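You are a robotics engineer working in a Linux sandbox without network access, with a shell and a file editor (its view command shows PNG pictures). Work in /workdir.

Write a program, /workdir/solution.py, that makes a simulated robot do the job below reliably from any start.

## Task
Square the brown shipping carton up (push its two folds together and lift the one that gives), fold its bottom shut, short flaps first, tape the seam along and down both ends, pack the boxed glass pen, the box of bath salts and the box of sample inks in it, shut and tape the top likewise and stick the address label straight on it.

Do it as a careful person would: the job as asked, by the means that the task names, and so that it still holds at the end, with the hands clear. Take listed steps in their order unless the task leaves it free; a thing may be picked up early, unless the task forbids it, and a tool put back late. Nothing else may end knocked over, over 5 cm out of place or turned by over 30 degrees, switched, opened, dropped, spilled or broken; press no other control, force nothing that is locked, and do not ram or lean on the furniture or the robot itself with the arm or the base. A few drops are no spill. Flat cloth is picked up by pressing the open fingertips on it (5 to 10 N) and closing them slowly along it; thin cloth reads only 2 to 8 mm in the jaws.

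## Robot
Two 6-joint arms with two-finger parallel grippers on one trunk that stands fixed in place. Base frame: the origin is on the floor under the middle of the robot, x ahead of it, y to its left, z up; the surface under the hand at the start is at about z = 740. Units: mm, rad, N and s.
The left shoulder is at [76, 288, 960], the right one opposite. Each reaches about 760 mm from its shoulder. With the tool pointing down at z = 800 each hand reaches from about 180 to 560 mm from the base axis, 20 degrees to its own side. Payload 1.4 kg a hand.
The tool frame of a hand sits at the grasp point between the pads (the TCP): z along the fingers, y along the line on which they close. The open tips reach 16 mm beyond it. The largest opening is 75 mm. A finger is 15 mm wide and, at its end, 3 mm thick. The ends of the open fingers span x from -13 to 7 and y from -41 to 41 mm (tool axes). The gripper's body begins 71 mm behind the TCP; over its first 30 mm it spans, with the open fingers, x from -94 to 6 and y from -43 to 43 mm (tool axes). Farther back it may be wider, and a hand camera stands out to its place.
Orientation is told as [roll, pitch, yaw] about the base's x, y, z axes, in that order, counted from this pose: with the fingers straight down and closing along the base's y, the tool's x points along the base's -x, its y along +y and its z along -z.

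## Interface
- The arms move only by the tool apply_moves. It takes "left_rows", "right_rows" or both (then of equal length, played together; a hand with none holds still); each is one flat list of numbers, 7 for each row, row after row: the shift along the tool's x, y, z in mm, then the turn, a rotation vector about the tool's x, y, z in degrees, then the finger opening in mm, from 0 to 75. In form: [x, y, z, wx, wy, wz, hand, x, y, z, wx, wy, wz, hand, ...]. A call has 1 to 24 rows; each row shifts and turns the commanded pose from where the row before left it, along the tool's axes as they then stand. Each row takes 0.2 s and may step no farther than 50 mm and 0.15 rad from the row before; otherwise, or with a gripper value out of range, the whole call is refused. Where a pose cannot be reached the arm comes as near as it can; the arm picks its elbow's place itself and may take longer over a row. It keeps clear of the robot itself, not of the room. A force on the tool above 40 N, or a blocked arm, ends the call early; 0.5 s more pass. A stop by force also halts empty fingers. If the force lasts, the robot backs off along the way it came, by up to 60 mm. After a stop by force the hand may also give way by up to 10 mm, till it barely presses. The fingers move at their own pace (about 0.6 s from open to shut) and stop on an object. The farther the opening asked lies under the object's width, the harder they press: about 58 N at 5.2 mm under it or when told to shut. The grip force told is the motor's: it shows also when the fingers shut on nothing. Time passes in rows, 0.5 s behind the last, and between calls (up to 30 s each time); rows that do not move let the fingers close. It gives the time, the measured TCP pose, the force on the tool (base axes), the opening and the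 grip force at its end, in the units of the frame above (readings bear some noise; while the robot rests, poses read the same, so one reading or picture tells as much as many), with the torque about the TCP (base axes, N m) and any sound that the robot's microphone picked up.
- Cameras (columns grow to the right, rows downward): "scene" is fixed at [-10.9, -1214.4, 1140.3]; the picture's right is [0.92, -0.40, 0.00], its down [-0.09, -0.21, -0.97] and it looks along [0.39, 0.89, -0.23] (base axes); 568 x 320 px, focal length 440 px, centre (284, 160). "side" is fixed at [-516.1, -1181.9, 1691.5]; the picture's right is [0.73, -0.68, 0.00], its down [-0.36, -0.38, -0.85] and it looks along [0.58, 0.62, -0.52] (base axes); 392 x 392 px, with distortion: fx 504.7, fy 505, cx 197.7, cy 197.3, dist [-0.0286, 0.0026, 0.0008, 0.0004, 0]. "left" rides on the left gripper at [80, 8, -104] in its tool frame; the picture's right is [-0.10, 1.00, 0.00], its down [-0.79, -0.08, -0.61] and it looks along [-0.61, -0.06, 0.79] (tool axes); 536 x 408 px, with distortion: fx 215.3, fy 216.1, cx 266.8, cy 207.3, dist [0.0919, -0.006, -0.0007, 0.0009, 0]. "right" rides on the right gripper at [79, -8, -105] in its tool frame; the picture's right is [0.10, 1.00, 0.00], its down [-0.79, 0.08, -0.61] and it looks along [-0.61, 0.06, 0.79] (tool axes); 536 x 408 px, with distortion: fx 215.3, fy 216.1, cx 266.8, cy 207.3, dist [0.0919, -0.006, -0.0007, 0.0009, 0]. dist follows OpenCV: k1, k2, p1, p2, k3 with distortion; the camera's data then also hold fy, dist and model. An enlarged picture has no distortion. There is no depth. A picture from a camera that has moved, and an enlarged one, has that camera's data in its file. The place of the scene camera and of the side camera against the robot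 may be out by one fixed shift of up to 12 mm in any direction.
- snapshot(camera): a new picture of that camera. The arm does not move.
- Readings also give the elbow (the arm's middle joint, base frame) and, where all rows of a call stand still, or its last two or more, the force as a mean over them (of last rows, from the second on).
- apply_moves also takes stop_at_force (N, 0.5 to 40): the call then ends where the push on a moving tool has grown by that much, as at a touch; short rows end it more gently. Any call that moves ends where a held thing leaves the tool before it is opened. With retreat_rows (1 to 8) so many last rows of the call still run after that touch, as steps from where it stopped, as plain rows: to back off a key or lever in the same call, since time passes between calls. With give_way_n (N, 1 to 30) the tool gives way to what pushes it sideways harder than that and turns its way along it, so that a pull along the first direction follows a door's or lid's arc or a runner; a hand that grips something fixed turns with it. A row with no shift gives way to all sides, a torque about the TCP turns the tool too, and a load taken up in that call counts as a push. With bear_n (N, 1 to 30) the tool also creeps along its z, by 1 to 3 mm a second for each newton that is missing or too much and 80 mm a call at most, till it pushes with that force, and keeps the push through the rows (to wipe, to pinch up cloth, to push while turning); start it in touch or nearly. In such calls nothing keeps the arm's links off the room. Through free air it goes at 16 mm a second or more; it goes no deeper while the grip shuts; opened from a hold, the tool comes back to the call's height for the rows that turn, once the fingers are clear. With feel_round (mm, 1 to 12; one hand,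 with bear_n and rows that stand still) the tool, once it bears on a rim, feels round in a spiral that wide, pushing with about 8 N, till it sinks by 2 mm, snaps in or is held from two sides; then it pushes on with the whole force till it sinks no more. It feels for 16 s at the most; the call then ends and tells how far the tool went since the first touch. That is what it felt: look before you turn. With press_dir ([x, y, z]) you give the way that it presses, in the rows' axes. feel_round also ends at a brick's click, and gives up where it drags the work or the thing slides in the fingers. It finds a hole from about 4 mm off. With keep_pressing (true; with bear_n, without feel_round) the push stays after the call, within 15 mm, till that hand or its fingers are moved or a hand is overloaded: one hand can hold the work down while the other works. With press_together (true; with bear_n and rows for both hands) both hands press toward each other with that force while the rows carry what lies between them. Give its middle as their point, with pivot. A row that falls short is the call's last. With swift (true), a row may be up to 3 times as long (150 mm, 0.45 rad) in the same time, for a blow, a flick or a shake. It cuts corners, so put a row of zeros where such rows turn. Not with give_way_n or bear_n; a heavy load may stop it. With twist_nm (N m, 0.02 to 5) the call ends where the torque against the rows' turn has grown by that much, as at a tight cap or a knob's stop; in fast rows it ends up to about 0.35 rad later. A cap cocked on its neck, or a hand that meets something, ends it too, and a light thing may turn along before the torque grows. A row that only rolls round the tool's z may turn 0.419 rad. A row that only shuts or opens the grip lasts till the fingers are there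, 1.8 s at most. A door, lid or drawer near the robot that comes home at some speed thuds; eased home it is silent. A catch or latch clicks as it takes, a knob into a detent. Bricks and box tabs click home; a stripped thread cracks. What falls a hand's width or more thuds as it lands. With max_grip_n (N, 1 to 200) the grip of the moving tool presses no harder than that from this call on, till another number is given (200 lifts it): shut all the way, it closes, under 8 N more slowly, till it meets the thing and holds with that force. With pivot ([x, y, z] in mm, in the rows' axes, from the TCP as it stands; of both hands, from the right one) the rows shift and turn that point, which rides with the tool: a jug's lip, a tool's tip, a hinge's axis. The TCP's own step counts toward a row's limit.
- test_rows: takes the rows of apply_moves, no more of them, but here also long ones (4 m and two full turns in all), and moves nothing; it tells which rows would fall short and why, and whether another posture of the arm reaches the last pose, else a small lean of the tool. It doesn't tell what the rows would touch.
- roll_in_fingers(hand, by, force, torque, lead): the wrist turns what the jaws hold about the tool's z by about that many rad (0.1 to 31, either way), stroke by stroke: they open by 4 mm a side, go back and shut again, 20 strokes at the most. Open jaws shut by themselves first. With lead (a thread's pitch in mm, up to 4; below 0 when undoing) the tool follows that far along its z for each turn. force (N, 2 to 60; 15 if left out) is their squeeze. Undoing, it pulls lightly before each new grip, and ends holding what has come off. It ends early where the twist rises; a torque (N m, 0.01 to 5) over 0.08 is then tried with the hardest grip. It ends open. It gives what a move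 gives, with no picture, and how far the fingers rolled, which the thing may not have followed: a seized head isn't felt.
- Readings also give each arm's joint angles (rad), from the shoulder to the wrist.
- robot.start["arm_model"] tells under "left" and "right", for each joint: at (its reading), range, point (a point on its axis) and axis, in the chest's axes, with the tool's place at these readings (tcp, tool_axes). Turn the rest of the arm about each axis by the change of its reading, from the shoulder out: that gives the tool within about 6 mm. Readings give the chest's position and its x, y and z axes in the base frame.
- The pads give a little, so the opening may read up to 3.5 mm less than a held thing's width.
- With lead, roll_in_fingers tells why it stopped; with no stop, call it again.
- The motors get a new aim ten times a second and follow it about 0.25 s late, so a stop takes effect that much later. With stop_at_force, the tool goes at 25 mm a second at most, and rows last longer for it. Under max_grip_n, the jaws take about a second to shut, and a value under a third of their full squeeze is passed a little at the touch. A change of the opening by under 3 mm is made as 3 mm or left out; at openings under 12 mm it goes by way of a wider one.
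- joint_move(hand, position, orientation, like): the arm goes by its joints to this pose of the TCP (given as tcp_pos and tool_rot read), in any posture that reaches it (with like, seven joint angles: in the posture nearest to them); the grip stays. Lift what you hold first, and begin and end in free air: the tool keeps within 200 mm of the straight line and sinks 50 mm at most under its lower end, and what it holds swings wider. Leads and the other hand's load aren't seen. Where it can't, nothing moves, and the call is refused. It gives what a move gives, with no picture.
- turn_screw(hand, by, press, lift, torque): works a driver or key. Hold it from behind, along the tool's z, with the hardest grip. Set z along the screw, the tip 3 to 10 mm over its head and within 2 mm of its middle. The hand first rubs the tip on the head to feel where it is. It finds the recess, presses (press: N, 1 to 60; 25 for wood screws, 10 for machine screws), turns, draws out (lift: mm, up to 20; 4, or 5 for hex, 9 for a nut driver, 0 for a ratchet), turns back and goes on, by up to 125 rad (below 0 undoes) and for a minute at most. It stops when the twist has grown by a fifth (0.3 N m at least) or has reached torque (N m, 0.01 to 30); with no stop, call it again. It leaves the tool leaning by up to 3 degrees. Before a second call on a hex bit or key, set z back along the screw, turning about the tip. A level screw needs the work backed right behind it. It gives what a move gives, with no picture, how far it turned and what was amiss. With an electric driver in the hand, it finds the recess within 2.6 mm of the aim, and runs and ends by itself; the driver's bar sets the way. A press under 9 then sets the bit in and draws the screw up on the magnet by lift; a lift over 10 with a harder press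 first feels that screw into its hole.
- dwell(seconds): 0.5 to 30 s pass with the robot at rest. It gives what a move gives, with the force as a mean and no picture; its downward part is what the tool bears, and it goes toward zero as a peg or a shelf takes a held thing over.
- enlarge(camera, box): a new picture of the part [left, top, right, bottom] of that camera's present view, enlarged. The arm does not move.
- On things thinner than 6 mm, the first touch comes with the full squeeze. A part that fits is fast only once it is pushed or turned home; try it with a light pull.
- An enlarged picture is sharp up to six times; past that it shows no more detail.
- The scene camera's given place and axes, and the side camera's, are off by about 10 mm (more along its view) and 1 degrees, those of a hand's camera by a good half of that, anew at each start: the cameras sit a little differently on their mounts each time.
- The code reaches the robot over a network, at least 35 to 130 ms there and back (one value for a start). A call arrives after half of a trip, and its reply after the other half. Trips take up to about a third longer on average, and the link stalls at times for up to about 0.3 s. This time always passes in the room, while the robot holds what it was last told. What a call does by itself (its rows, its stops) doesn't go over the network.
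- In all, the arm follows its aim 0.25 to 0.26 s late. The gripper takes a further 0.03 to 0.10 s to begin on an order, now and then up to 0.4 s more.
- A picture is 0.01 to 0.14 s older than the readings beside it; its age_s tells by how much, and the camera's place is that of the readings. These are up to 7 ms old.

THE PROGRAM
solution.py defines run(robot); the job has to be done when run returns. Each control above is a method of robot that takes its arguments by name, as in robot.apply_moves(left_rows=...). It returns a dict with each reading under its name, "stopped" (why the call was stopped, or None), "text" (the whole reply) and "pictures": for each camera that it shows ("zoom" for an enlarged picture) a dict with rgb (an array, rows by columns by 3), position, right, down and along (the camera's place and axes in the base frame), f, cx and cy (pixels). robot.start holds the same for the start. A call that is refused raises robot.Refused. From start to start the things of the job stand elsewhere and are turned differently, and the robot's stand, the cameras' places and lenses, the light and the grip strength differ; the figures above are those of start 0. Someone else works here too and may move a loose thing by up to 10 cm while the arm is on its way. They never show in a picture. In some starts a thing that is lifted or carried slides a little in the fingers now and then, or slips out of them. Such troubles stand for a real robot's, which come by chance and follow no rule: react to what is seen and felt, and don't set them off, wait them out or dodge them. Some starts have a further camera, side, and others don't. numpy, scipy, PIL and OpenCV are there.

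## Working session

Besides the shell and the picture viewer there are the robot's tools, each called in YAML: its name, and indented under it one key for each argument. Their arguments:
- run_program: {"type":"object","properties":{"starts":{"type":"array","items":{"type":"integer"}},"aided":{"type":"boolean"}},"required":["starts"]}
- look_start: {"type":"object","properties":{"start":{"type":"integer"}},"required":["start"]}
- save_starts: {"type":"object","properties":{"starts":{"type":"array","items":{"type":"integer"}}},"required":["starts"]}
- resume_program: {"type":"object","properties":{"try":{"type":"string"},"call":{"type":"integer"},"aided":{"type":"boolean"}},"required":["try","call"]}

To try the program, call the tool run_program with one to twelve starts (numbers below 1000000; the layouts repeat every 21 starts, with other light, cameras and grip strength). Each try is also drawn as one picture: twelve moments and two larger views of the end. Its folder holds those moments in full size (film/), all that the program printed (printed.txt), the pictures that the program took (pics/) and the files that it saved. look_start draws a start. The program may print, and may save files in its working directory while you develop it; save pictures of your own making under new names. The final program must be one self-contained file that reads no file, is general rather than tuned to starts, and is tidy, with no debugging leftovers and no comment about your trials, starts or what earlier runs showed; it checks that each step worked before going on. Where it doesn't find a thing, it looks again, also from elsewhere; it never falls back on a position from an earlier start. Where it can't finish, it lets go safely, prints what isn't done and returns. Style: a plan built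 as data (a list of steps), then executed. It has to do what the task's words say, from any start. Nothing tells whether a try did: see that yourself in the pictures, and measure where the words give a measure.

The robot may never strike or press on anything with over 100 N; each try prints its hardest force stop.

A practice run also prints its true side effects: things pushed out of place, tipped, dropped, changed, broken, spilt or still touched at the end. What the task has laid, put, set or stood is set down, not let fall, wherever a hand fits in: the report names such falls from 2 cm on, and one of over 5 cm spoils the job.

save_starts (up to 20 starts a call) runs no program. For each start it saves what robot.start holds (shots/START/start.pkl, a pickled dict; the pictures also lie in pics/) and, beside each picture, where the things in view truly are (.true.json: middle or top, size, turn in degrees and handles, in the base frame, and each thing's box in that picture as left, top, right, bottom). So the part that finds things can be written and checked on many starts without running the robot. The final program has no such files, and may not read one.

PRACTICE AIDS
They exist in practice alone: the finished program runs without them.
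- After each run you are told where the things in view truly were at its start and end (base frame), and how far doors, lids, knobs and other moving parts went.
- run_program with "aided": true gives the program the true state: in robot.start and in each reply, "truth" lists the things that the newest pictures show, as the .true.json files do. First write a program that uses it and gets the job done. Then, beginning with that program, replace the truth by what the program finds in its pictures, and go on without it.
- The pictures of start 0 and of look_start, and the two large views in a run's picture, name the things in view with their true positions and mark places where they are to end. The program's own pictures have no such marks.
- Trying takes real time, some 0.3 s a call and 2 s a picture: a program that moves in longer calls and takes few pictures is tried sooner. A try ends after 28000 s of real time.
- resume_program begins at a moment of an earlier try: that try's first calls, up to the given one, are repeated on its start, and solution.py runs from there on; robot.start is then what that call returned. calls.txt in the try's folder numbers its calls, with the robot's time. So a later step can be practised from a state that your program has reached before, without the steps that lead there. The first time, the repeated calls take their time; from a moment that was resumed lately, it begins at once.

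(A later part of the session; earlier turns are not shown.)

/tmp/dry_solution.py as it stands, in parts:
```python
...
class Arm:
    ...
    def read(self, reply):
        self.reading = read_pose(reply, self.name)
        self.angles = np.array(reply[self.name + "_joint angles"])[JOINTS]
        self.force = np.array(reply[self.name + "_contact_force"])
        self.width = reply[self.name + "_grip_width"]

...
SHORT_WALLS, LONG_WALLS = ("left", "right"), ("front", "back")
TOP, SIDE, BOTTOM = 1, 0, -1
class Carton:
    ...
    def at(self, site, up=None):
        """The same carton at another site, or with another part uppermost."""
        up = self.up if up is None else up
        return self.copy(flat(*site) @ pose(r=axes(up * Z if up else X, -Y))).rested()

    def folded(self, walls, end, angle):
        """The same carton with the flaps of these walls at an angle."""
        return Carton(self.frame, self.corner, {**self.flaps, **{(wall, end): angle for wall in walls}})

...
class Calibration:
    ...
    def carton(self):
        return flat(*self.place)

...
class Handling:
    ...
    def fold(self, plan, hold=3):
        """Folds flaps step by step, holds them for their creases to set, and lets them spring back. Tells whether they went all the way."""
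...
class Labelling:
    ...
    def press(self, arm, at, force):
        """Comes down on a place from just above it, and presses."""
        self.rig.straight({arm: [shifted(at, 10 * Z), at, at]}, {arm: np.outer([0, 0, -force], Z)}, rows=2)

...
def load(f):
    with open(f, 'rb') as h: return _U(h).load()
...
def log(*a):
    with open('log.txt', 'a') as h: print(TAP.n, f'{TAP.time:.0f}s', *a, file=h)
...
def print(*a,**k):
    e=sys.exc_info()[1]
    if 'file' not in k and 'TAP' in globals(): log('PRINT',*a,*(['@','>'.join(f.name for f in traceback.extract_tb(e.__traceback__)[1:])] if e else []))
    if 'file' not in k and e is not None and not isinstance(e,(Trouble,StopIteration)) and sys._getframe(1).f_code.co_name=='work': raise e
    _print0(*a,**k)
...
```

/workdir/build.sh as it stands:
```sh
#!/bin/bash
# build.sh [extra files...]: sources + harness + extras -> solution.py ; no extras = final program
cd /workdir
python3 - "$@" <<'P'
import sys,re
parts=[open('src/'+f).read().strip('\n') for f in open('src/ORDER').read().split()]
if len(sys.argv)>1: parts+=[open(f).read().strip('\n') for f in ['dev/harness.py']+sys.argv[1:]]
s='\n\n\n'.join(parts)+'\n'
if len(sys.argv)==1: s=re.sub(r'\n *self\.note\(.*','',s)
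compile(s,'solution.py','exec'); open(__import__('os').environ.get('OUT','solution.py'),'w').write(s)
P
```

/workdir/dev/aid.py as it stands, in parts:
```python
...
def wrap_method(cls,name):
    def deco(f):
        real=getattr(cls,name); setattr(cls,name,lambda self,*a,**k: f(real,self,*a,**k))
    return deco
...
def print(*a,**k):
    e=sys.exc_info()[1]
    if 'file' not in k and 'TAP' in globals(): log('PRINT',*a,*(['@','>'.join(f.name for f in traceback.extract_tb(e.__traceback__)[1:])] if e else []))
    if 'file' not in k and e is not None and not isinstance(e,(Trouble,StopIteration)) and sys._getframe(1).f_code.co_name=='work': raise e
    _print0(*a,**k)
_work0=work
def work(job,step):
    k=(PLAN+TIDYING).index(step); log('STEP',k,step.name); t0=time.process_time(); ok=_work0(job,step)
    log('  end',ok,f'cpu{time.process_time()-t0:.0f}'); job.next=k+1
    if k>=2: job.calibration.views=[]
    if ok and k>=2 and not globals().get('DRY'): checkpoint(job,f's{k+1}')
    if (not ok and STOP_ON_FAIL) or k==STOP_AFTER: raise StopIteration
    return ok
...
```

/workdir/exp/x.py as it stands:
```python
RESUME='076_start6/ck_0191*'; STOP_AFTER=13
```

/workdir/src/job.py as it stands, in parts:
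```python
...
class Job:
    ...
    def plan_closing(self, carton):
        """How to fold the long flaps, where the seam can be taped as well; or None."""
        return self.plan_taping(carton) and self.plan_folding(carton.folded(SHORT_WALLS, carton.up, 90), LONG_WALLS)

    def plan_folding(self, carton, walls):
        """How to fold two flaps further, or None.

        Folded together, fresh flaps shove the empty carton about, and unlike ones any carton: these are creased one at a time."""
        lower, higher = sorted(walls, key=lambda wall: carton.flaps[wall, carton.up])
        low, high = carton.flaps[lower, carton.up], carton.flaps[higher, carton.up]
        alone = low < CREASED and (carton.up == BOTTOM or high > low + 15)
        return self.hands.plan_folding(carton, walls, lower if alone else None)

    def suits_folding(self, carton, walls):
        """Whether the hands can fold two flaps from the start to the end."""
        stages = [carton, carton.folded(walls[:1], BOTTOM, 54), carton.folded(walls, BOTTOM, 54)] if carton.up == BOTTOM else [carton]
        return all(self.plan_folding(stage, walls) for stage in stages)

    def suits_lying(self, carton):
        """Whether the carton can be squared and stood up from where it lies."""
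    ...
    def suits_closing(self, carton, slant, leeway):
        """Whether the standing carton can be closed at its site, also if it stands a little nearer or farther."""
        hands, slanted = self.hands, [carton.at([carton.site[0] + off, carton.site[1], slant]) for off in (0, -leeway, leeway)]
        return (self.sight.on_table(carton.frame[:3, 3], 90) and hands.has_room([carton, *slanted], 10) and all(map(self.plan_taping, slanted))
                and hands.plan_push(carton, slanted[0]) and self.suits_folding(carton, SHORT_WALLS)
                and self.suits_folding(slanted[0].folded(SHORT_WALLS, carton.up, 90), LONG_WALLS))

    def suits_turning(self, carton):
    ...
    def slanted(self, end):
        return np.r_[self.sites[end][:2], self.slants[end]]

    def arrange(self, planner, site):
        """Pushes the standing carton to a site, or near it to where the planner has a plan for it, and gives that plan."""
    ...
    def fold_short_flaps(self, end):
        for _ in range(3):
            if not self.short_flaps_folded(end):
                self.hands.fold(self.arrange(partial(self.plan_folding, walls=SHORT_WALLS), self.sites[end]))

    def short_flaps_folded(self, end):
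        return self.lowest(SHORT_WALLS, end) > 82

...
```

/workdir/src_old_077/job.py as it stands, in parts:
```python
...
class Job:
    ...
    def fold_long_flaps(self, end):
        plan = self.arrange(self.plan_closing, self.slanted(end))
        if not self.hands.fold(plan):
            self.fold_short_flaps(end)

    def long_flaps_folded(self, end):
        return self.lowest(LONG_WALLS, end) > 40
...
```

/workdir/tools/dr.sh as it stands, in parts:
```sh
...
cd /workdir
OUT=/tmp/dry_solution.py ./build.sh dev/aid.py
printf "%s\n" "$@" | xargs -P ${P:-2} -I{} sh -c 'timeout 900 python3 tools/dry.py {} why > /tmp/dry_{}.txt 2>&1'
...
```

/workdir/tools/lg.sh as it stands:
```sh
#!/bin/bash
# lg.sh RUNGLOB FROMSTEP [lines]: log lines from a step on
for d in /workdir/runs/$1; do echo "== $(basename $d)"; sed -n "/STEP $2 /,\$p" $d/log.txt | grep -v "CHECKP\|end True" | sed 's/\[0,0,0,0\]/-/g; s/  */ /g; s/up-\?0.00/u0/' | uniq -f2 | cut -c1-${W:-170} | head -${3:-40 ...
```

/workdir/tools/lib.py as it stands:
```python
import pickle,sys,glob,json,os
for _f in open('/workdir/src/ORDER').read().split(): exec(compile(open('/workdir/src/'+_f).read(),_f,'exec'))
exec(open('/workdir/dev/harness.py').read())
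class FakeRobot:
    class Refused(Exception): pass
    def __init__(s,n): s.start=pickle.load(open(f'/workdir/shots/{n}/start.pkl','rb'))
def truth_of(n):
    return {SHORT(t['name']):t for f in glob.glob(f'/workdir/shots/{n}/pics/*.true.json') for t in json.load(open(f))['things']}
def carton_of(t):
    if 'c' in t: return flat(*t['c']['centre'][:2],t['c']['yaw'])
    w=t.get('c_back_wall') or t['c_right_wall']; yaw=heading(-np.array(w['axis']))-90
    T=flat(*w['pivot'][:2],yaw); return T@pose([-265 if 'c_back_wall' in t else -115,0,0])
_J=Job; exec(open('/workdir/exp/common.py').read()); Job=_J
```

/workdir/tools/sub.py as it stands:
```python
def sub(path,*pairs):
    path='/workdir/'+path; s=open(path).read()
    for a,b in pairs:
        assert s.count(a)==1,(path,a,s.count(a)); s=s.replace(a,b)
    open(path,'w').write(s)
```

```bash
cd /workdir; head -44 runs/078_start6/log.txt | sed 's/\[0,0,0,0\]$//; s/\.0\b//g' | cut -c1-190
```

```text
191 0s STEP 10 fold the short flaps of the bottom
197 413s   . arrived l[-0.6  0.3  0.2] r[-1.3 -0.7 -1.1] | [423.5, -169.3, 3] up-1.00 c88.5 [0,0,0,0] 
198 414s   . borne 0 [0, 0, 0] [0, 0, 0] l[-2.3 -0.3  2.4] r[ 0.2 -0.5 -1. ] | [423.3, -172.3, 3.2] up-1.00 c88.5 [0,0,0,0] 
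199 415s   . borne 0.5 [0.4, -2.7, -0.9] [-0.3, 2.7, 0.2] l[ 0.6 -1.6  1.2] r[-1.1  1.7 -0.9] | [422.7, -173.3, 3.4] up-1.00 c88.5 [0,0,0,7] 
200 416s   . borne 0.9 [0.4, -5, -1.6] [-0.3, 4.8, 0.3] l[ 2.  -4.1  2.4] r[-2.2  2.6 -1.1] | [420.1, -172.6, 4.1] up-1.00 c87.3 [0,0,0,16] 
201 417s   . borne 1.4 [0.1, -4.6, -2.3] [0.1, 4.6, 0.2] l[-2.4 -8.4  0.3] r[-3.   4.5 -0.5] | [384.8, -178.6, 22.4] up-1.00 c61.5 [-2,0,-1,4] 
202 418s   . borne 1.4 [0.1, -2.9, -1.7] [0.7, 3.5, -0.1] l[-2.3 -7.9  0.3] r[-2.5  5.  -0.5] | [385, -178.4, 22.3] up-1.00 c61.3 [-2,0,-1,4] 
203 419s   . borne 1.4 [0.2, -1.3, -1.2] [0.9, 2.2, -0.3] l[-0.9 -6.4  0.8] r[-1.   3.5 -0.7] | [385.1, -178.9, 22.3] up-1.00 c61.8 [-2,0,-1,4] 
204 420s   . borne 1.8 [0.1, 0.2, -1.6] [0.6, 0.9, -0.2] l[-2.1 -0.1  2.8] r[-1.   3.5 -0.7] | [385.1, -178.8, 22.3] up-1.00 c61.8 [-2,0,-1,3] 
205 421s   . borne 2.3 [0.3, 0.3, -2.6] [0.4, -0.5, -0.1] l[ -0.9  10.  -16. ] r[ 0.2  2.2 -0.5] | [385.4, -179.1, 22] up-1.00 c64.3 [-1,0,-1,3] 
206 422s   . borne 2.3 [0.3, -0.6, -1.4] [-0.2, -1.3, 0] l[ -0.8   8.7 -15.6] r[0.9 0.7 0.5] | [385.7, -180.3, 22] up-1.00 c64.2 [-1,0,-1,3] 
207 423s   . borne 2.3 [0.3, -1.2, -0.1] [-0.7, -1.7, 0.1] l[ -1.2   5.1 -11.3] r[ 0.8 -2.5  0.4] | [385.7, -181.9, 22] up-1.00 c64.1 [-1,0,-1,2] 
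208 424s   . borne 2.3 [0.4, -1.4, 0.8] [-0.5, -0.9, 0.1] l[-1.6  1.5 -5.3] r[ 0.9 -1.4  0.7] | [386.9, -180.6, 21.7] up-1.00 c63.2 [-1,0,-1,2] 
209 425s   . borne 2.8 [0.5, -1.3, 0] [-0.6, -0.9, 0.1] l[ 0.4  2.3 -2.3] r[ 0.2 -1.1  1.7] | [389.1, -180.3, 20.8] up-1.00 c57.9 [-1,0,-1,4] 
210 426s   . borne 3.2 [0.5, -1.1, -0.5] [-0.2, -1, -0.3] l[-3.2  3.7 -1.3] r[ 1.2 -1.7  1.5] | [387.4, -182.5, 22] up-1.00 c53.5 [-1,0,-2,5] 
211 427s   . borne 3.7 [0.8, -1.2, -1.2] [-0.2, -1.1, -0.4] l[2.5 6.4 0.2] r[ 1.7 -3.   1.1] | [388.2, -184.8, 22] up-1.00 c48.1 [-1,0,0,4] 
212 428s   . borne 4.2 [0.7, -1.3, -1.9] [-0.3, -0.9, -0.4] l[3.1 8.8 4.8] r[ 1.9 -3.8  1.4] | [388.6, -185.7, 22.3] up-1.00 c45 [-1,0,0,5] 
213 429s   . borne 4.2 [0.8, -2.6, -3] [-0.3, 0.1, -0.5] l[1.3 4.4 3.1] r[ 2.2 -3.2  1.2] | [388.4, -187.2, 23.1] up-1.00 c42.2 [-2,0,0,5] 
214 430s   . borne 4.6 [0.9, -2.5, -3.6] [-0.6, 0.1, -0.5] l[ 2.8  5.1 -2.7] r[ 2.2 -3.2  1.5] | [387.3, -189.7, 24.8] up-1.00 c40 [-2,0,0,5] 
215 431s   . borne 5.1 [0.6, -2.1, -3.3] [-0.8, 0.1, -0.5] l[ 0.6  3.9 -4.2] r[ 2.2 -3.2  1.5] | [384.1, -192.3, 27.5] up-1.00 c38.8 [-3,0,0,6] 
216 433s   . borne 5.5 [0.4, -1.6, -2.5] [-1, 0.2, -0.5] l[0.8 4.1 1.5] r[ 2.1 -3.1  1.4] | [384.1, -192.4, 27.5] up-1.00 c38.7 [-3,0,0,6] 
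217 434s   . borne 6 [0.5, -1.5, -2.7] [-1.1, 0.3, -0.5] l[1.  3.6 7.3] r[ 1.9 -3.   1.1] | [384.1, -192.8, 27.5] up-1.00 c38.3 [-3,0,0,6] 
218 435s   . borne 6 [0.8, -2.4, -3.9] [-1.3, 1, -0.5] l[0.8 2.9 2. ] r[-0.2 -1.9  0.5] | [383.9, -194.5, 28.7] up-1.00 c36.7 [-3,0,0,6] [0,0,-1,0]
220 438s   . borne 6 [0.9, -2.8, -4.4] [-0.8, 1.8, -0.7] l[0.8 2.3 1.7] r[-0.4 -1.9  0.7] | [383.6, -194.5, 28.9] up-1.00 c36.4 [-3,0,0,6] [0,0,-1,0]
222 442s   . borne 6 [0.9, -3.2, -4.8] [-0.1, 2.5, -1] l[-0.1  1.6  1.7] r[-0.2 -1.3  0.6] | [383.6, -194.6, 29] up-1.00 c36.3 [-3,0,0,6] [0,0,-1,0]
224 446s   . borne 6 [1.1, -3.5, -5.1] [0.3, 3, -1.2] l[0.  1.4 1.5] r[ 0.1 -1.4  0.8] | [383.8, -194.5, 29] up-1.00 c36 [-3,0,0,6] [0,0,-1,0]
225 448s   . folded 6 l[0.  1.4 1.5] r[ 0.1 -1.4  0.8] | [383.8, -194.7, 29] up-1.00 c35.9 [-3,0,0,6] [0,0,-1,0]
243 474s   seen None cpu7
243 474s   true [378.5, -178.3, 30.1] up-1.00 c61.8 [-1,0,1,3] [0,0,-1,0] BAD
243 474s   AID
250 496s   . arrived l[-0.2  0.7 -1.9] r[-0.2  0.   1.8] | [378.4, -178.3, 30.2] up-1.00 c61.8 [-1,0,1,3] [0,0,-1,0]
251 497s   . borne 0 [0, 0, 0] [0, 0, 0] l[0.1 1.7 1.1] r[-0.6 -0.2  0.5] | [378.4, -178.3, 30.2] up-1.00 c61.8 [-1,0,1,3] [0,0,-1,0]
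252 498s   . borne 0.5 [0.4, -1.4, -0.6] [0.4, 0.2, -0.2] l[-2.7 -1.1  0.7] r[-0.6  0.9  0.4] | [378.4, -178.3, 30.2] up-1.00 c61.8 [-1,0,1,3] [0,0,-1,0]
253 499s   . borne 1 [0.7, -1.3, -0.7] [0.5, 0, -0.4] l[-1.1 -1.3 -2.2] r[-0.3  1.1  0.8] | [378.4, -178.3, 30.2] up-1.00 c61.8 [-1,0,1,3] [0,0,-1,0]
254 500s   . borne 1.5 [0.4, -0.3, -0.2] [0.4, -0.4, -0.6] l[1.9 0.4 1.1] r[ 0.8 -1.1  0.9] | [378.5, -178.3, 30.2] up-1.00 c61.8 [-1,0,1,3] [0,0,-1,0]
255 501s   . borne 2 [0.3, -0.4, -0.3] [0.5, -0.1, -0.7] l[-0.8  0.8  0.2] r[-0.1  0.7 -0.4] | [378.5, -178.3, 30.2] up-1.00 c61.8 [-1,0,1,3] [0,0,-1,0]
256 502s   . borne 2.5 [0.6, -1, -0.5] [0.3, -0.4, -0.6] l[0.6 0.  0.4] r[0.  0.2 0.4] | [378.5, -178.3, 30.2] up-1.00 c61.8 [-1,0,1,3] [0,0,-1,0]
257 503s   . borne 3 [0.5, -1, -0.5] [0.3, -0.5, -0.7] l[-0.8 -1.5 -0.4] r[-0.4 -0.1  0.9] | [378.5, -178.3, 30.2] up-1.00 c61.8 [-1,0,1,3] [0,0,-1,0]
257 503s   . pushed l[-0.8 -1.5 -0.4] r[-0.4 -0.1  0.9] | [378.5, -178.3, 30.2] up-1.00 c61.8 [-1,0,1,3] [0,0,-1,0]
262 514s   seen [380, -177.9, 30.1] up-1.00 c62.4 [1,3,0,6] [2,0,0,2] cpu1
262 514s   true [378.4, -178.3, 30.2] up-1.00 c61.8 [-1,0,1,3] [0,0,-1,0] 
269 532s   . arrived l[ 1.5  1.3 -1.5] r[-0.8  0.6  0.4] | [378.4, -178.3, 30.2] up-1.00 c61.8 [-1,0,1,3] [0,0,-1,0]
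270 533s   . borne 0 [0, 0, 0] [0, 0, 0] l[1.1 0.8 2.4] r[-1.5  0.   0.4] | [378.5, -178.3, 30.2] up-1.00 c61.8 [-1,0,1,3] [0,0,-1,0]
271 534s   . borne 0.5 [0.2, -0.8, -0.5] [0.7, 0.3, -0.3] l[-1.  -1.1 -0.9] r[-0.6  2.  -0.1] | [378.4, -178.3, 30.2] up-1.00 c61.8 [-1,0,1,3] [0,0,-1,0]
```

```bash
cd /workdir && cat > /tmp/a.py <<'E'
exec(open('/workdir/tools/lib.py').read())
for run,k,walls in (('076_start6',10,SHORT_WALLS),('076_start5',10,SHORT_WALLS),('076_start7',10,SHORT_WALLS),('076_start6',11,LONG_WALLS),('076_start5',17,SHORT_WALLS)):
    j=load(sorted(glob.glob(f'/workdir/runs/{run}/ck_*_s{k}.pkl'))[0])['job']; j.rig.wariness=0; c=j.hands.carton
    if walls==LONG_WALLS: c=c.at(j.slanted(BOTTOM))
    for alone in (None,walls[0],walls[1]) if run[-1]=='6' else (None,):
        p=j.hands.plan_folding(c,walls,alone)
        print(run,k,alone,*[f"{a.name[0]} pitch {np.degrees(np.arcsin(-w.poses[1:-1,2,2])).round().astype(int)} lean {np.array([np.degrees(np.arccos(-T[:3,2]@t[1])) for T,t in zip(w.poses[1:-1],p.tracks[a])]).round().astype(int)}" for a in j.rig.arms for w in [p.press.ways[a]]])
E
python3 /tmp/a.py; for r in 075_start3 076_start5 076_start6 076_start7; do W=200 tools/lg.sh $r 10 12 | grep -m2 "arrived\|folded" | sed 's/ l\[.*|//' | cut -c1-100; done
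```

```text
076_start6 10 None l pitch [31 31 42 42 42 57 57 65 65 65] lean [37 23 12  7 23 24 41 47 63 79] r pitch [34 34 46 46 46 63 63 63 84 84] lean [44 32 19 11 20 19 35 52 47 64]
076_start6 10 left l pitch [31 31 31 42 57 57 57] lean [37 24 16  5  4 18 33] r pitch [17 17 17 17 17 17 17] lean [27 27 27 27 27 27 27]
076_start6 10 right l pitch [8 8 8 8 8 8] lean [12 12 12 12 12 12] r pitch [34 34 46 46 63 84] lean [41 29 15 13 10  6]
076_start5 10 None l pitch [31 31 42 42 57 57 57 65 65 65] lean [34 21 10  8 10 25 42 47 63 79] r pitch [34 34 46 46 63 63 63 63 84 84] lean [43 30 18 11  3 20 36 52 48 64]
076_start7 10 None l pitch [31 31 42 42 57 57 65 65 65 65] lean [35 22 11  9  9 25 33 48 63 79] r pitch [34 34 46 46 63 63 63 63 84 84] lean [43 31 19 12  4 19 36 52 48 64]
076_start6 11 None l pitch [14 14 14 24 35 48 48] lean [44 40 42 48 49 42 42] r pitch [30 30 30 41 56 68 68] lean [31 17  7  4 10  7 22]
076_start6 11 front l pitch [14 14 14 14 14 14 14] lean [44 44 44 44 44 44 44] r pitch [30 30 30 41 56 68 68] lean [31 17  7  4 10  7 22]
076_start6 11 back l pitch [14 14 42 57 57 65] lean [43 40 36 32 28 25] r pitch [23 23 23 23 23 23] lean [26 26 26 26 26 26]
076_start5 17 None l pitch [42 42 42 57 57 65 65 65 65 65] lean [43 27 13  7  9 19 33 48 64 80] r pitch [17 46 46 63 63 63 63 63 84 84] lean [30 34 21 14  5 20 36 52 47 64]
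234 439s . arrived [424.7, -167.7, 5.3] up-1.00 c86.9 - [0,0,1,1]
271 482s . folded 148.0 [424.4, -167.2, 5.2] up-1.00 c87.4 [-1,150,-1,145] [1,0,1,1]
197 412s . arrived [423.5, -169.3, 3.0] up-1.00 c88.5 - -
232 454s . folded 148.0 [424.0, -175.0, 3.7] up-1.00 c88.4 [0,146,0,147] [0,0,1,0]
239 453s . arrived [415.0, -167.6, 3.5] up-1.00 c89.6 - [0,0,1,0]
272 492s . folded 148.0 [414.9, -171.0, 3.5] up-1.00 c88.6 [0,147,0,153] [1,0,0,0]
```

```bash
cd /workdir
python3 - <<'E'
exec(open('/workdir/tools/sub.py').read())
sub('src/job.py',
("Folded together, fresh flaps shove the empty carton about, and unlike ones any carton: these are creased one at a time.","Folded together, the long flaps shove the empty carton about, and unlike flaps any carton: these are folded one at a time."),
("(carton.up == BOTTOM or high > low + 15)","(high > low + 15 or (carton.up, walls) == (BOTTOM, LONG_WALLS))"),
('''    def suits_folding(self, carton, walls):
        """Whether the hands can fold two flaps from the start to the end."""
        stages = [carton, carton.folded(walls[:1], BOTTOM, 54), carton.folded(walls, BOTTOM, 54)] if carton.up == BOTTOM else [carton]
        return all(self.plan_folding(stage, walls) for stage in stages)

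''',''),
('''self.suits_folding(carton, SHORT_WALLS)
                and self.suits_folding(slanted[0].folded(SHORT_WALLS, carton.up, 90), LONG_WALLS))
''','''self.plan_folding(carton, SHORT_WALLS)
                and all(self.plan_closing(slanted[0].folded([wall], BOTTOM, 54) if carton.up == BOTTOM else slanted[0]) for wall in LONG_WALLS))
'''),
('''        for _ in range(3):
            if not self.short_flaps_folded(end):
                self.hands.fold(self.arrange(partial(self.plan_folding, walls=SHORT_WALLS), self.sites[end]))
''','''        self.hands.fold(self.arrange(partial(self.plan_folding, walls=SHORT_WALLS), self.sites[end]))
'''),
('''                self.hands.fold(self.arrange(partial(self.plan_folding, walls=SHORT_WALLS), self.sites[end]))

    def long''','''                self.fold_short_flaps(end)

    def long'''))
sub('dev/aid.py',
("""log('STEP',k,step.name); t0""","""log('STEP',k,step.name); BEGUN[:]=[TAP.time or None]; t0"""),
("""def work(job,step):""","""BEGUN=[None]; PATIENCE=520
@wrap_method(Rig,'call')
def _(real,self,*a,**k):
    r=real(self,*a,**k); BEGUN[0]=BEGUN[0] or TAP.time
    if TAP.time-BEGUN[0]>PATIENCE: log('IMPATIENT'); raise StopIteration
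    return r
def work(job,step):"""))
sub('dev/aid.py',("not isinstance(e,(Trouble,StopIteration)) and","not isinstance(e,Trouble) and"))
E
echo "RESUME='076_start6/ck_0241*'; STOP_AFTER=13" > exp/x.py && ./build.sh dev/aid.py exp/x.py
```

```text
(no output)
```

resume_program:
  try: "076_start6"
  call: 241
  aided: true

```text
start 6: the program ran to its end; ended at 648 s after 88 calls; force stops 0; side effects: none; picture: runs/079_start6/film.png
truly, at the start (base frame, mm): brown shipping carton middle [482.0, -117.0, 742.0], turned -86.0 degrees; boxed glass pen middle [393.0, 162.0, 756.0], turned -112.0 degrees; brown shipping carton inside top [432.0, -120.0, 818.0], turned -86.0 degrees; box of bath salts middle [511.0, 323.0, 760.0], turned -104.0 degrees; box of sample inks middle [547.0, 114.0, 762.0], turned -52.0 degrees; address label middle [663.0, 167.0, 815.0], turned -115.0 degrees; brown shipping carton left bottom flap middle [389.0, -83.0, 748.0], turned to 0.0 degrees (shut 90.0, open 0.0); brown shipping carton front bottom flap middle [388.0, -123.0, 742.0], turned to 0.0 degrees (shut 90.0, open 0.0); brown shipping carton left wall middle [479.0, -77.0, 748.0], turned to 2.0 degrees (shut 90.0, open 0.0); brown shipping carton back bottom flap middle [398.0, -273.0, 751.0], turned to 0.0 degrees (shut 90.0, open 0.0); brown shipping carton right bottom flap middle [405.0, -313.0, 744.0], turned to -0.0 degrees (shut 90.0, open 0.0); brown shipping carton back wall middle [492.0, -266.0, 751.0], turned to 178.0 degrees (shut 90.0, open 0.0); brown shipping carton left top flap middle [568.0, -71.0, 748.0], turned to 0.0 degrees (shut 90.0, open 0.0); label feeder middle [686.0, 156.0, 777.0], turned -115.0 degrees; brown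 shipping carton front top flap middle [575.0, -110.0, 742.0], turned to 0.0 degrees (shut 90.0, open 0.0); brown shipping carton right wall middle [495.0, -307.0, 744.0], turned to 2.0 degrees (shut 90.0, open 0.0)
truly, at the end (base frame, mm): brown shipping carton middle [361.0, -287.0, 871.0], turned -14.0 degrees; boxed glass pen middle [361.0, 425.0, 756.0], turned -90.0 degrees; brown shipping carton inside top [379.0, -212.0, 921.0], turned -14.0 degrees; box of bath salts middle [511.0, 323.0, 760.0], turned -104.0 degrees; box of sample inks middle [628.0, 420.0, 762.0], turned -1.0 degrees; address label middle [663.0, 167.0, 815.0], turned -115.0 degrees; brown shipping carton front bottom flap middle [361.0, -286.0, 965.0], turned to 0.7 degrees (shut 90.0, open 0.0); brown shipping carton back bottom flap middle [400.0, -138.0, 965.0], turned to -0.0 degrees (shut 90.0, open 0.0); brown shipping carton left bottom flap middle [304.0, -195.0, 924.0], turned to 89.3 degrees (shut 90.0, open 0.0); brown shipping carton left wall middle [267.0, -185.0, 871.0], turned to 88.8 degrees (shut 90.0, open 0.0); brown shipping carton right bottom flap middle [458.0, -230.0, 925.0], turned to 87.8 degrees (shut 90.0, open 0.0); brown shipping carton back wall middle [400.0, -138.0, 871.0], turned to 91.2 degrees (shut 90.0, open 0.0); brown shipping carton front top flap middle [361.0, -286.0, 778.0], turned to 0.5 degrees (shut 90.0, open 0.0); brown shipping carton right wall middle [495.0, -240.0, 871.0], turned to 88.8 degrees (shut 90.0, open 0.0); brown shipping carton left top flap middle [267.0, -185.0, 782.0], turned to -1.2 degrees (shut 90.0, open 0.0); brown shipping carton back top flap middle [400.0, -139.0, 778.0], turned to 1.1 degrees (shut 90.0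, open 0.0)
truly, parts that move: brown shipping carton left bottom flap turns from 90 (shut) to 0 (open) degrees: 0 at the start, 0 to 147.1 on the way, 89.3 at the end; brown shipping carton front bottom flap turns from 90 (shut) to 0 (open) degrees: 0 at the start, -0.3 to 14.7 on the way, 0.7 at the end; brown shipping carton left wall turns from 90 (shut) to 0 (open) degrees: 2 at the start, 2 to 89.5 on the way, 88.8 at the end; brown shipping carton back bottom flap turns from 90 (shut) to 0 (open) degrees: 0 at the start, 0 to 0 on the way, -0 at the end; brown shipping carton right bottom flap turns from 90 (shut) to 0 (open) degrees: -0 at the start, -0 to 145.7 on the way, 87.8 at the end; brown shipping carton back wall turns from 90 (shut) to 0 (open) degrees: 178 at the start, 90.5 to 178 on the way, 91.2 at the end; brown shipping carton left top flap turns from 90 (shut) to 0 (open) degrees: 0 at the start, -1.2 to 0.5 on the way, -1.2 at the end; brown shipping carton front top flap turns from 90 (shut) to 0 (open) degrees: 0 at the start, 0 to 1.4 on the way, 0.5 at the end
fold the long flaps of the bottom: there is no room to work in
fold the long flaps of the bottom: the left arm cannot follow its way
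fold the long flaps of the bottom: the hands cannot turn the carton
fold the long flaps of the bottom: the hands cannot turn the carton
fold the long flaps of the bottom: the hands cannot turn the carton
stopped after step 11
```

```bash
cd /workdir && ls runs/079_start6/ && wc runs/079_start6/log.txt && cut -c1-220 runs/079_start6/log.txt | head -150
```

```text
calls.txt
cases
film
film.png
log.txt
looks
pics
printed.txt
solution.py
trace.txt
  58 1304 7877 runs/079_start6/log.txt
241 0s STEP 11 fold the long flaps of the bottom
247 482s   . arrived l[-1.2 -0.5  1.5] r[ 0.1 -0.1  2.2] | [424.1, -174.8, 3.7] up-1.00 c88.3 [0,88,0,89] [0,0,1,0]
248 483s   . borne 0.0 [0.0, 0.0, 0.0] [0.0, 0.0, 0.0] l[0.1 1.7 3.3] r[-0.1 -0.2 -0.4] | [424.4, -175.0, 3.7] up-1.00 c88.4 [0,88,0,89] [0,0,1,0]
249 484s   . borne 0.5 [0.8, -1.9, -1.0] [0.0, 0.1, 0.0] l[0.2 0.9 0.6] r[-0.2 -1.2  0.5] | [425.1, -175.8, 8.0] up-1.00 c88.8 [0,88,0,89] [0,0,1,0]
250 486s   . borne 1.0 [1.0, -2.6, -1.3] [0.3, 0.4, -0.1] l[ 1.2 -0.5  0.1] r[ 0.6 -0.6  1.2] | [425.6, -175.8, 12.8] up-1.00 c89.3 [0,88,0,89] [0,0,1,0]
251 486s   . borne 1.5 [0.7, -2.0, -1.0] [0.2, 0.5, -0.2] l[ 0.7  0.5 -0.2] r[ 0.7 -1.4  4.4] | [425.6, -174.8, 16.5] up-1.00 c89.4 [0,88,0,89] [0,0,1,0]
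252 488s   . borne 1.5 [0.6, -2.2, -1.0] [0.6, 0.9, -0.8] l[-0.8  1.6 -1.4] r[0.6 0.5 2.2] | [425.9, -173.5, 17.1] up-1.00 c89.4 [0,88,0,89] [0,0,1,0]
253 489s   . borne 2.0 [1.0, -3.2, -1.3] [0.6, 0.8, -1.0] l[-0.5  0.7 -2.5] r[-0.4  0.2  0.1] | [427.1, -172.8, 21.9] up-1.00 c89.4 [0,88,0,89] [0,0,1,0]
254 490s   . borne 2.5 [1.0, -3.2, -1.1] [0.7, 0.8, -1.0] l[-1.4 -0.5 -1.7] r[-0.2 -1.3  0.1] | [427.3, -173.0, 26.6] up-1.00 c89.5 [0,88,0,89] [0,0,1,0]
255 491s   . borne 3.0 [0.9, -2.6, -0.8] [0.8, 1.1, -1.1] l[-0.1 -0.   0. ] r[ 0.4 -0.7 -1.7] | [428.4, -171.3, 31.1] up-1.00 c89.5 [0,88,0,89] [0,0,1,0]
256 492s   . borne 3.5 [1.0, -2.7, -0.8] [0.6, 1.1, -0.9] l[-0.6 -0.7  0.8] r[ 1.8  0.3 -0.8] | [428.1, -171.1, 36.0] up-1.00 c89.5 [0,88,0,89] [0,0,1,0]
257 493s   . borne 4.0 [1.0, -2.5, -0.8] [-0.1, 0.9, -0.6] l[ 0.7 -0.   0.2] r[ 1.2 -0.1 -0.5] | [428.4, -170.6, 40.1] up-1.00 c89.5 [0,88,0,89] [0,0,1,0]
257 493s   . pushed l[ 0.7 -0.   0.2] r[ 1.2 -0.1 -0.5] | [428.4, -170.6, 40.1] up-1.00 c89.5 [0,88,0,89] [0,0,1,0]
262 502s   seen [431.3, -171.3, 40.7] up-1.00 c88.8 [0,88,0,88] [1,-2,0,1] cpu1
262 502s   true [428.4, -170.4, 40.2] up-1.00 c89.5 [0,88,0,89] [0,0,1,0] 
267 515s   . arrived l[-0.4 -0.   0.2] r[ 0.4  0.7 -0.1] | [428.4, -170.4, 40.2] up-1.00 c89.5 [0,88,0,89] [0,0,1,0]
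268 516s   . borne 0.0 [0.0, 0.0, 0.0] [0.0, 0.0, 0.0] l[ -0.7   0.1 -10.7] r[-0.3  0.9 -0.3] | [428.9, -170.8, 40.3] up-1.00 c89.5 [1,88,0,89] [0,0,1,0]
269 517s   . borne 0.0 [0.1, 0.1, 0.8] [-0.3, -0.6, 0.2] l[ 0.1 -0.3 -6.7] r[-0.2  0.9 -0.8] | [428.8, -170.6, 40.5] up-1.00 c89.4 [1,88,0,89] [0,0,1,0]
270 518s   . borne 0.5 [-2.0, -1.6, 0.8] [1.3, 0.5, -0.2] l[-3.2 -3.1 -5.9] r[ 1.3 -1.5 -1.4] | [427.8, -177.4, 44.3] up-0.99 c88.9 [2,88,0,89] [0,0,1,0]
271 520s   . borne 0.9 [-3.8, -2.7, 0.8] [3.2, 2.5, -0.7] l[-7.8 -5.2 -7.7] r[ 3.1 -2.3  0.6] | [417.6, -183.0, 46.3] up-0.93 c87.4 [2,88,0,89] [0,0,1,0]
272 520s   . borne 0.9 [-3.1, -1.8, 0.8] [2.9, 2.9, -0.9] l[-6.4 -4.5 -8. ] r[ 2.9 -0.8  1. ] | [417.3, -182.3, 45.6] up-0.93 c87.4 [2,88,0,89] [0,0,1,0]
273 522s   . borne 0.9 [-2.5, -1.0, 0.8] [2.0, 2.4, -0.8] l[-4.8 -4.1 -7. ] r[ 2.6 -0.2  1.5] | [417.6, -181.4, 44.7] up-0.93 c87.4 [2,88,0,89] [0,0,1,0]
274 523s   . borne 1.4 [-2.6, -0.7, 0.8] [1.7, 2.1, -1.7] l[-3.  -1.9 -7.3] r[-1.3  0.2  3.3] | [418.7, -177.7, 43.7] up-0.93 c87.4 [2,88,0,89] [0,0,2,0]
275 524s   . borne 1.8 [-2.6, -0.6, 0.8] [3.0, 3.4, -3.6] l[  3.3   2.5 -10. ] r[-0.2  1.3  4. ] | [424.0, -173.5, 43.2] up-0.93 c87.4 [4,88,0,89] [0,0,4,0]
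276 525s   . borne 2.3 [-2.7, -0.9, 0.8] [3.4, 3.6, -5.3] l[  7.    4.3 -11.3] r[-1.4  0.5  5. ] | [427.5, -170.7, 42.7] up-0.93 c87.4 [5,88,0,89] [0,0,8,0]
277 526s   . borne 2.3 [-3.3, -1.6, 0.7] [4.7, 4.8, -6.8] l[  7.3   4.3 -11.2] r[-1.2  0.9  3.7] | [428.2, -169.8, 42.7] up-0.93 c87.4 [5,88,0,89] [0,0,10,0]
278 527s   . borne 2.3 [-4.0, -2.2, 0.6] [5.6, 5.6, -7.9] l[  7.7   4.3 -11.7] r[-0.8  1.8  3. ] | [428.6, -169.4, 42.6] up-0.93 c87.4 [6,88,0,89] [0,0,10,0]
279 528s   . borne 2.3 [-4.8, -2.9, 0.6] [6.0, 5.7, -8.5] l[  7.    4.9 -12. ] r[-0.5  1.3  2. ] | [428.8, -169.2, 43.0] up-0.93 c87.4 [7,88,0,89] [0,0,11,0]
280 529s   . borne 2.8 [-5.0, -3.4, 0.5] [5.9, 5.4, -9.6] l[  9.2   6.1 -13.4] r[-0.8  1.   6.9] | [431.0, -167.8, 42.9] up-0.93 c87.5 [9,88,0,89] [0,0,10,0]
281 530s   . borne 2.8 [-5.9, -4.4, 0.4] [7.4, 6.7, -11.5] l[  9.2   5.9 -13.8] r[0.9 1.6 6.3] | [432.0, -167.2, 42.8] up-0.92 c87.5 [10,88,0,89] [0,0,10,0]
282 531s   . borne 2.8 [-6.7, -5.2, 0.8] [8.0, 7.2, -12.6] l[  9.3   5.3 -12.4] r[0.8 2.3 5.1] | [432.0, -167.2, 42.8] up-0.92 c87.4 [10,88,0,89] [0,0,10,0]
283 532s   . borne 2.8 [-7.6, -6.0, 0.7] [8.3, 7.3, -13.4] l[  9.3   5.4 -13.7] r[1.3 2.  4.5] | [432.2, -167.1, 42.9] up-0.92 c87.4 [11,88,0,89] [0,0,10,0]
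284 533s   . borne 3.2 [-8.0, -6.5, 0.6] [7.8, 6.7, -14.5] l[  9.6   5.9 -14.6] r[-0.6  1.1  8.2] | [432.8, -166.4, 42.8] up-0.92 c87.5 [13,88,0,89] [0,0,10,0]
285 534s   . borne 3.2 [-8.9, -7.4, 0.6] [9.3, 8.1, -14.5] l[ 10.1   5.7 -14.3] r[0.8 1.6 9.1] | [433.5, -166.2, 42.8] up-0.92 c87.4 [13,88,0,89] [0,0,10,0]
286 535s   . borne 3.2 [-9.9, -8.3, 0.5] [10.4, 9.2, -14.5] l[ 10.1   5.9 -15.1] r[1.  2.2 8.9] | [434.0, -165.8, 42.8] up-0.92 c87.5 [13,88,0,89] [0,0,10,0]
287 536s   . borne 3.2 [-10.9, -9.0, 0.8] [11.4, 10.1, -14.5] l[  9.6   5.4 -13.8] r[2.3 2.3 9.5] | [434.1, -165.7, 42.7] up-0.92 c87.5 [14,88,0,89] [0,0,10,0]
288 537s   . borne 3.7 [-11.2, -9.3, 0.7] [11.5, 10.2, -14.9] l[ 15.1   8.6 -17.7] r[ 8.9  7.6 18.4] | [439.7, -161.7, 42.6] up-0.89 c87.5 [14,88,0,89] [0,0,10,-1]
289 538s   . borne 3.7 [-12.1, -10.6, 0.6] [11.3, 9.9, -14.9] l[ 15.3   8.7 -18.1] r[ 8.9  7.4 17.5] | [439.8, -161.7, 42.5] up-0.89 c87.5 [15,88,0,89] [0,0,10,-1]
290 539s   . borne 3.7 [-12.1, -11.7, 0.5] [11.1, 9.6, -14.9] l[ 15.    8.8 -18.5] r[ 9.3  7.4 18. ] | [439.9, -161.7, 42.5] up-0.89 c87.5 [15,88,0,89] [0,0,10,-1]
291 540s   . borne 3.7 [-12.1, -11.7, 0.8] [10.9, 9.3, -14.9] l[ 15.3   8.  -17.2] r[ 9.1  7.4 16.9] | [440.1, -161.9, 42.5] up-0.89 c87.4 [15,88,0,89] [0,0,10,-1]
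291 540s   . folded 3.7 l[ 15.3   8.  -17.2] r[ 9.1  7.4 16.9] | [440.1, -161.9, 42.5] up-0.89 c87.4 [15,88,0,89] [0,0,10,-1]
300 553s   seen [393.8, -208.9, 45.1] up-1.00 c87.6 [52,88,-1,88] [0,1,6,0] cpu2
300 553s   true [393.9, -208.9, 46.2] up-1.00 c87.4 [1,88,0,89] [0,0,2,-1] BAD
300 553s PRINT fold the long flaps of the bottom: there is no room to work in @ fold_long_flaps>fold_short_flaps>arrange>roomiest>first
307 599s   . arrived l[  4.2 -16.2  28.9] r[-0.8  0.7 -0.2] | [370.5, -216.1, 74.0] up-1.00 c87.4 [1,88,0,111] [1,0,2,-1]
308 601s   . borne 0.0 [0.0, 0.0, 0.0] [0.0, 0.0, 0.0] l[  4.4 -19.7  30.6] r[-0.6  1.  -0.6] | [377.1, -211.9, 76.2] up-1.00 c88.7 [0,88,0,107] [0,0,2,-1]
309 602s   . borne 0.0 [-0.2, -0.3, 0.2] [0.4, 0.7, -2.9] l[  3.4 -19.2  29. ] r[ 0.1  0.7 -0.6] | [377.1, -211.9, 76.2] up-1.00 c88.7 [0,88,0,108] [0,0,2,-1]
310 603s   . borne 0.0 [-0.7, -0.7, 0.6] [0.8, 1.5, -5.7] l[  2.3 -16.8  28.2] r[ 0.1  0.1 -1.5] | [377.1, -211.8, 76.2] up-1.00 c88.7 [1,88,0,110] [0,0,2,-1]
311 604s   . borne 0.0 [-0.8, -0.7, 0.6] [1.4, 1.9, -8.5] l[  1.2 -15.8  25.8] r[ 0.1  0.1 -1.5] | [377.1, -211.9, 76.2] up-1.00 c88.7 [1,88,0,111] [0,0,2,-1]
311 604s   . pushed l[  1.2 -15.8  25.8] r[ 0.1  0.1 -1.5] | [377.1, -211.9, 76.2] up-1.00 c88.7 [1,88,0,111] [0,0,2,-1]
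311 604s PRINT fold the long flaps of the bottom: the left arm cannot follow its way @ fold_long_flaps>arrange>push>straight
320 619s   seen [380.5, -213.2, 76.9] up-1.00 c88.5 [52,88,0,88] [0,-1,1,-1] cpu2
320 619s   true [377.2, -212.2, 76.4] up-1.00 c88.8 [1,88,0,89] [0,0,1,-1] BAD
320 619s PRINT fold the long flaps of the bottom: the hands cannot turn the carton @ fold_long_flaps>arrange>first
323 630s PRINT fold the long flaps of the bottom: the hands cannot turn the carton @ fold_long_flaps>arrange>first
326 639s PRINT fold the long flaps of the bottom: the hands cannot turn the carton @ fold_long_flaps>arrange>first
329 648s   end False cpu65
329 648s PRINT stopped after step 11 @ run><lambda>>work
```

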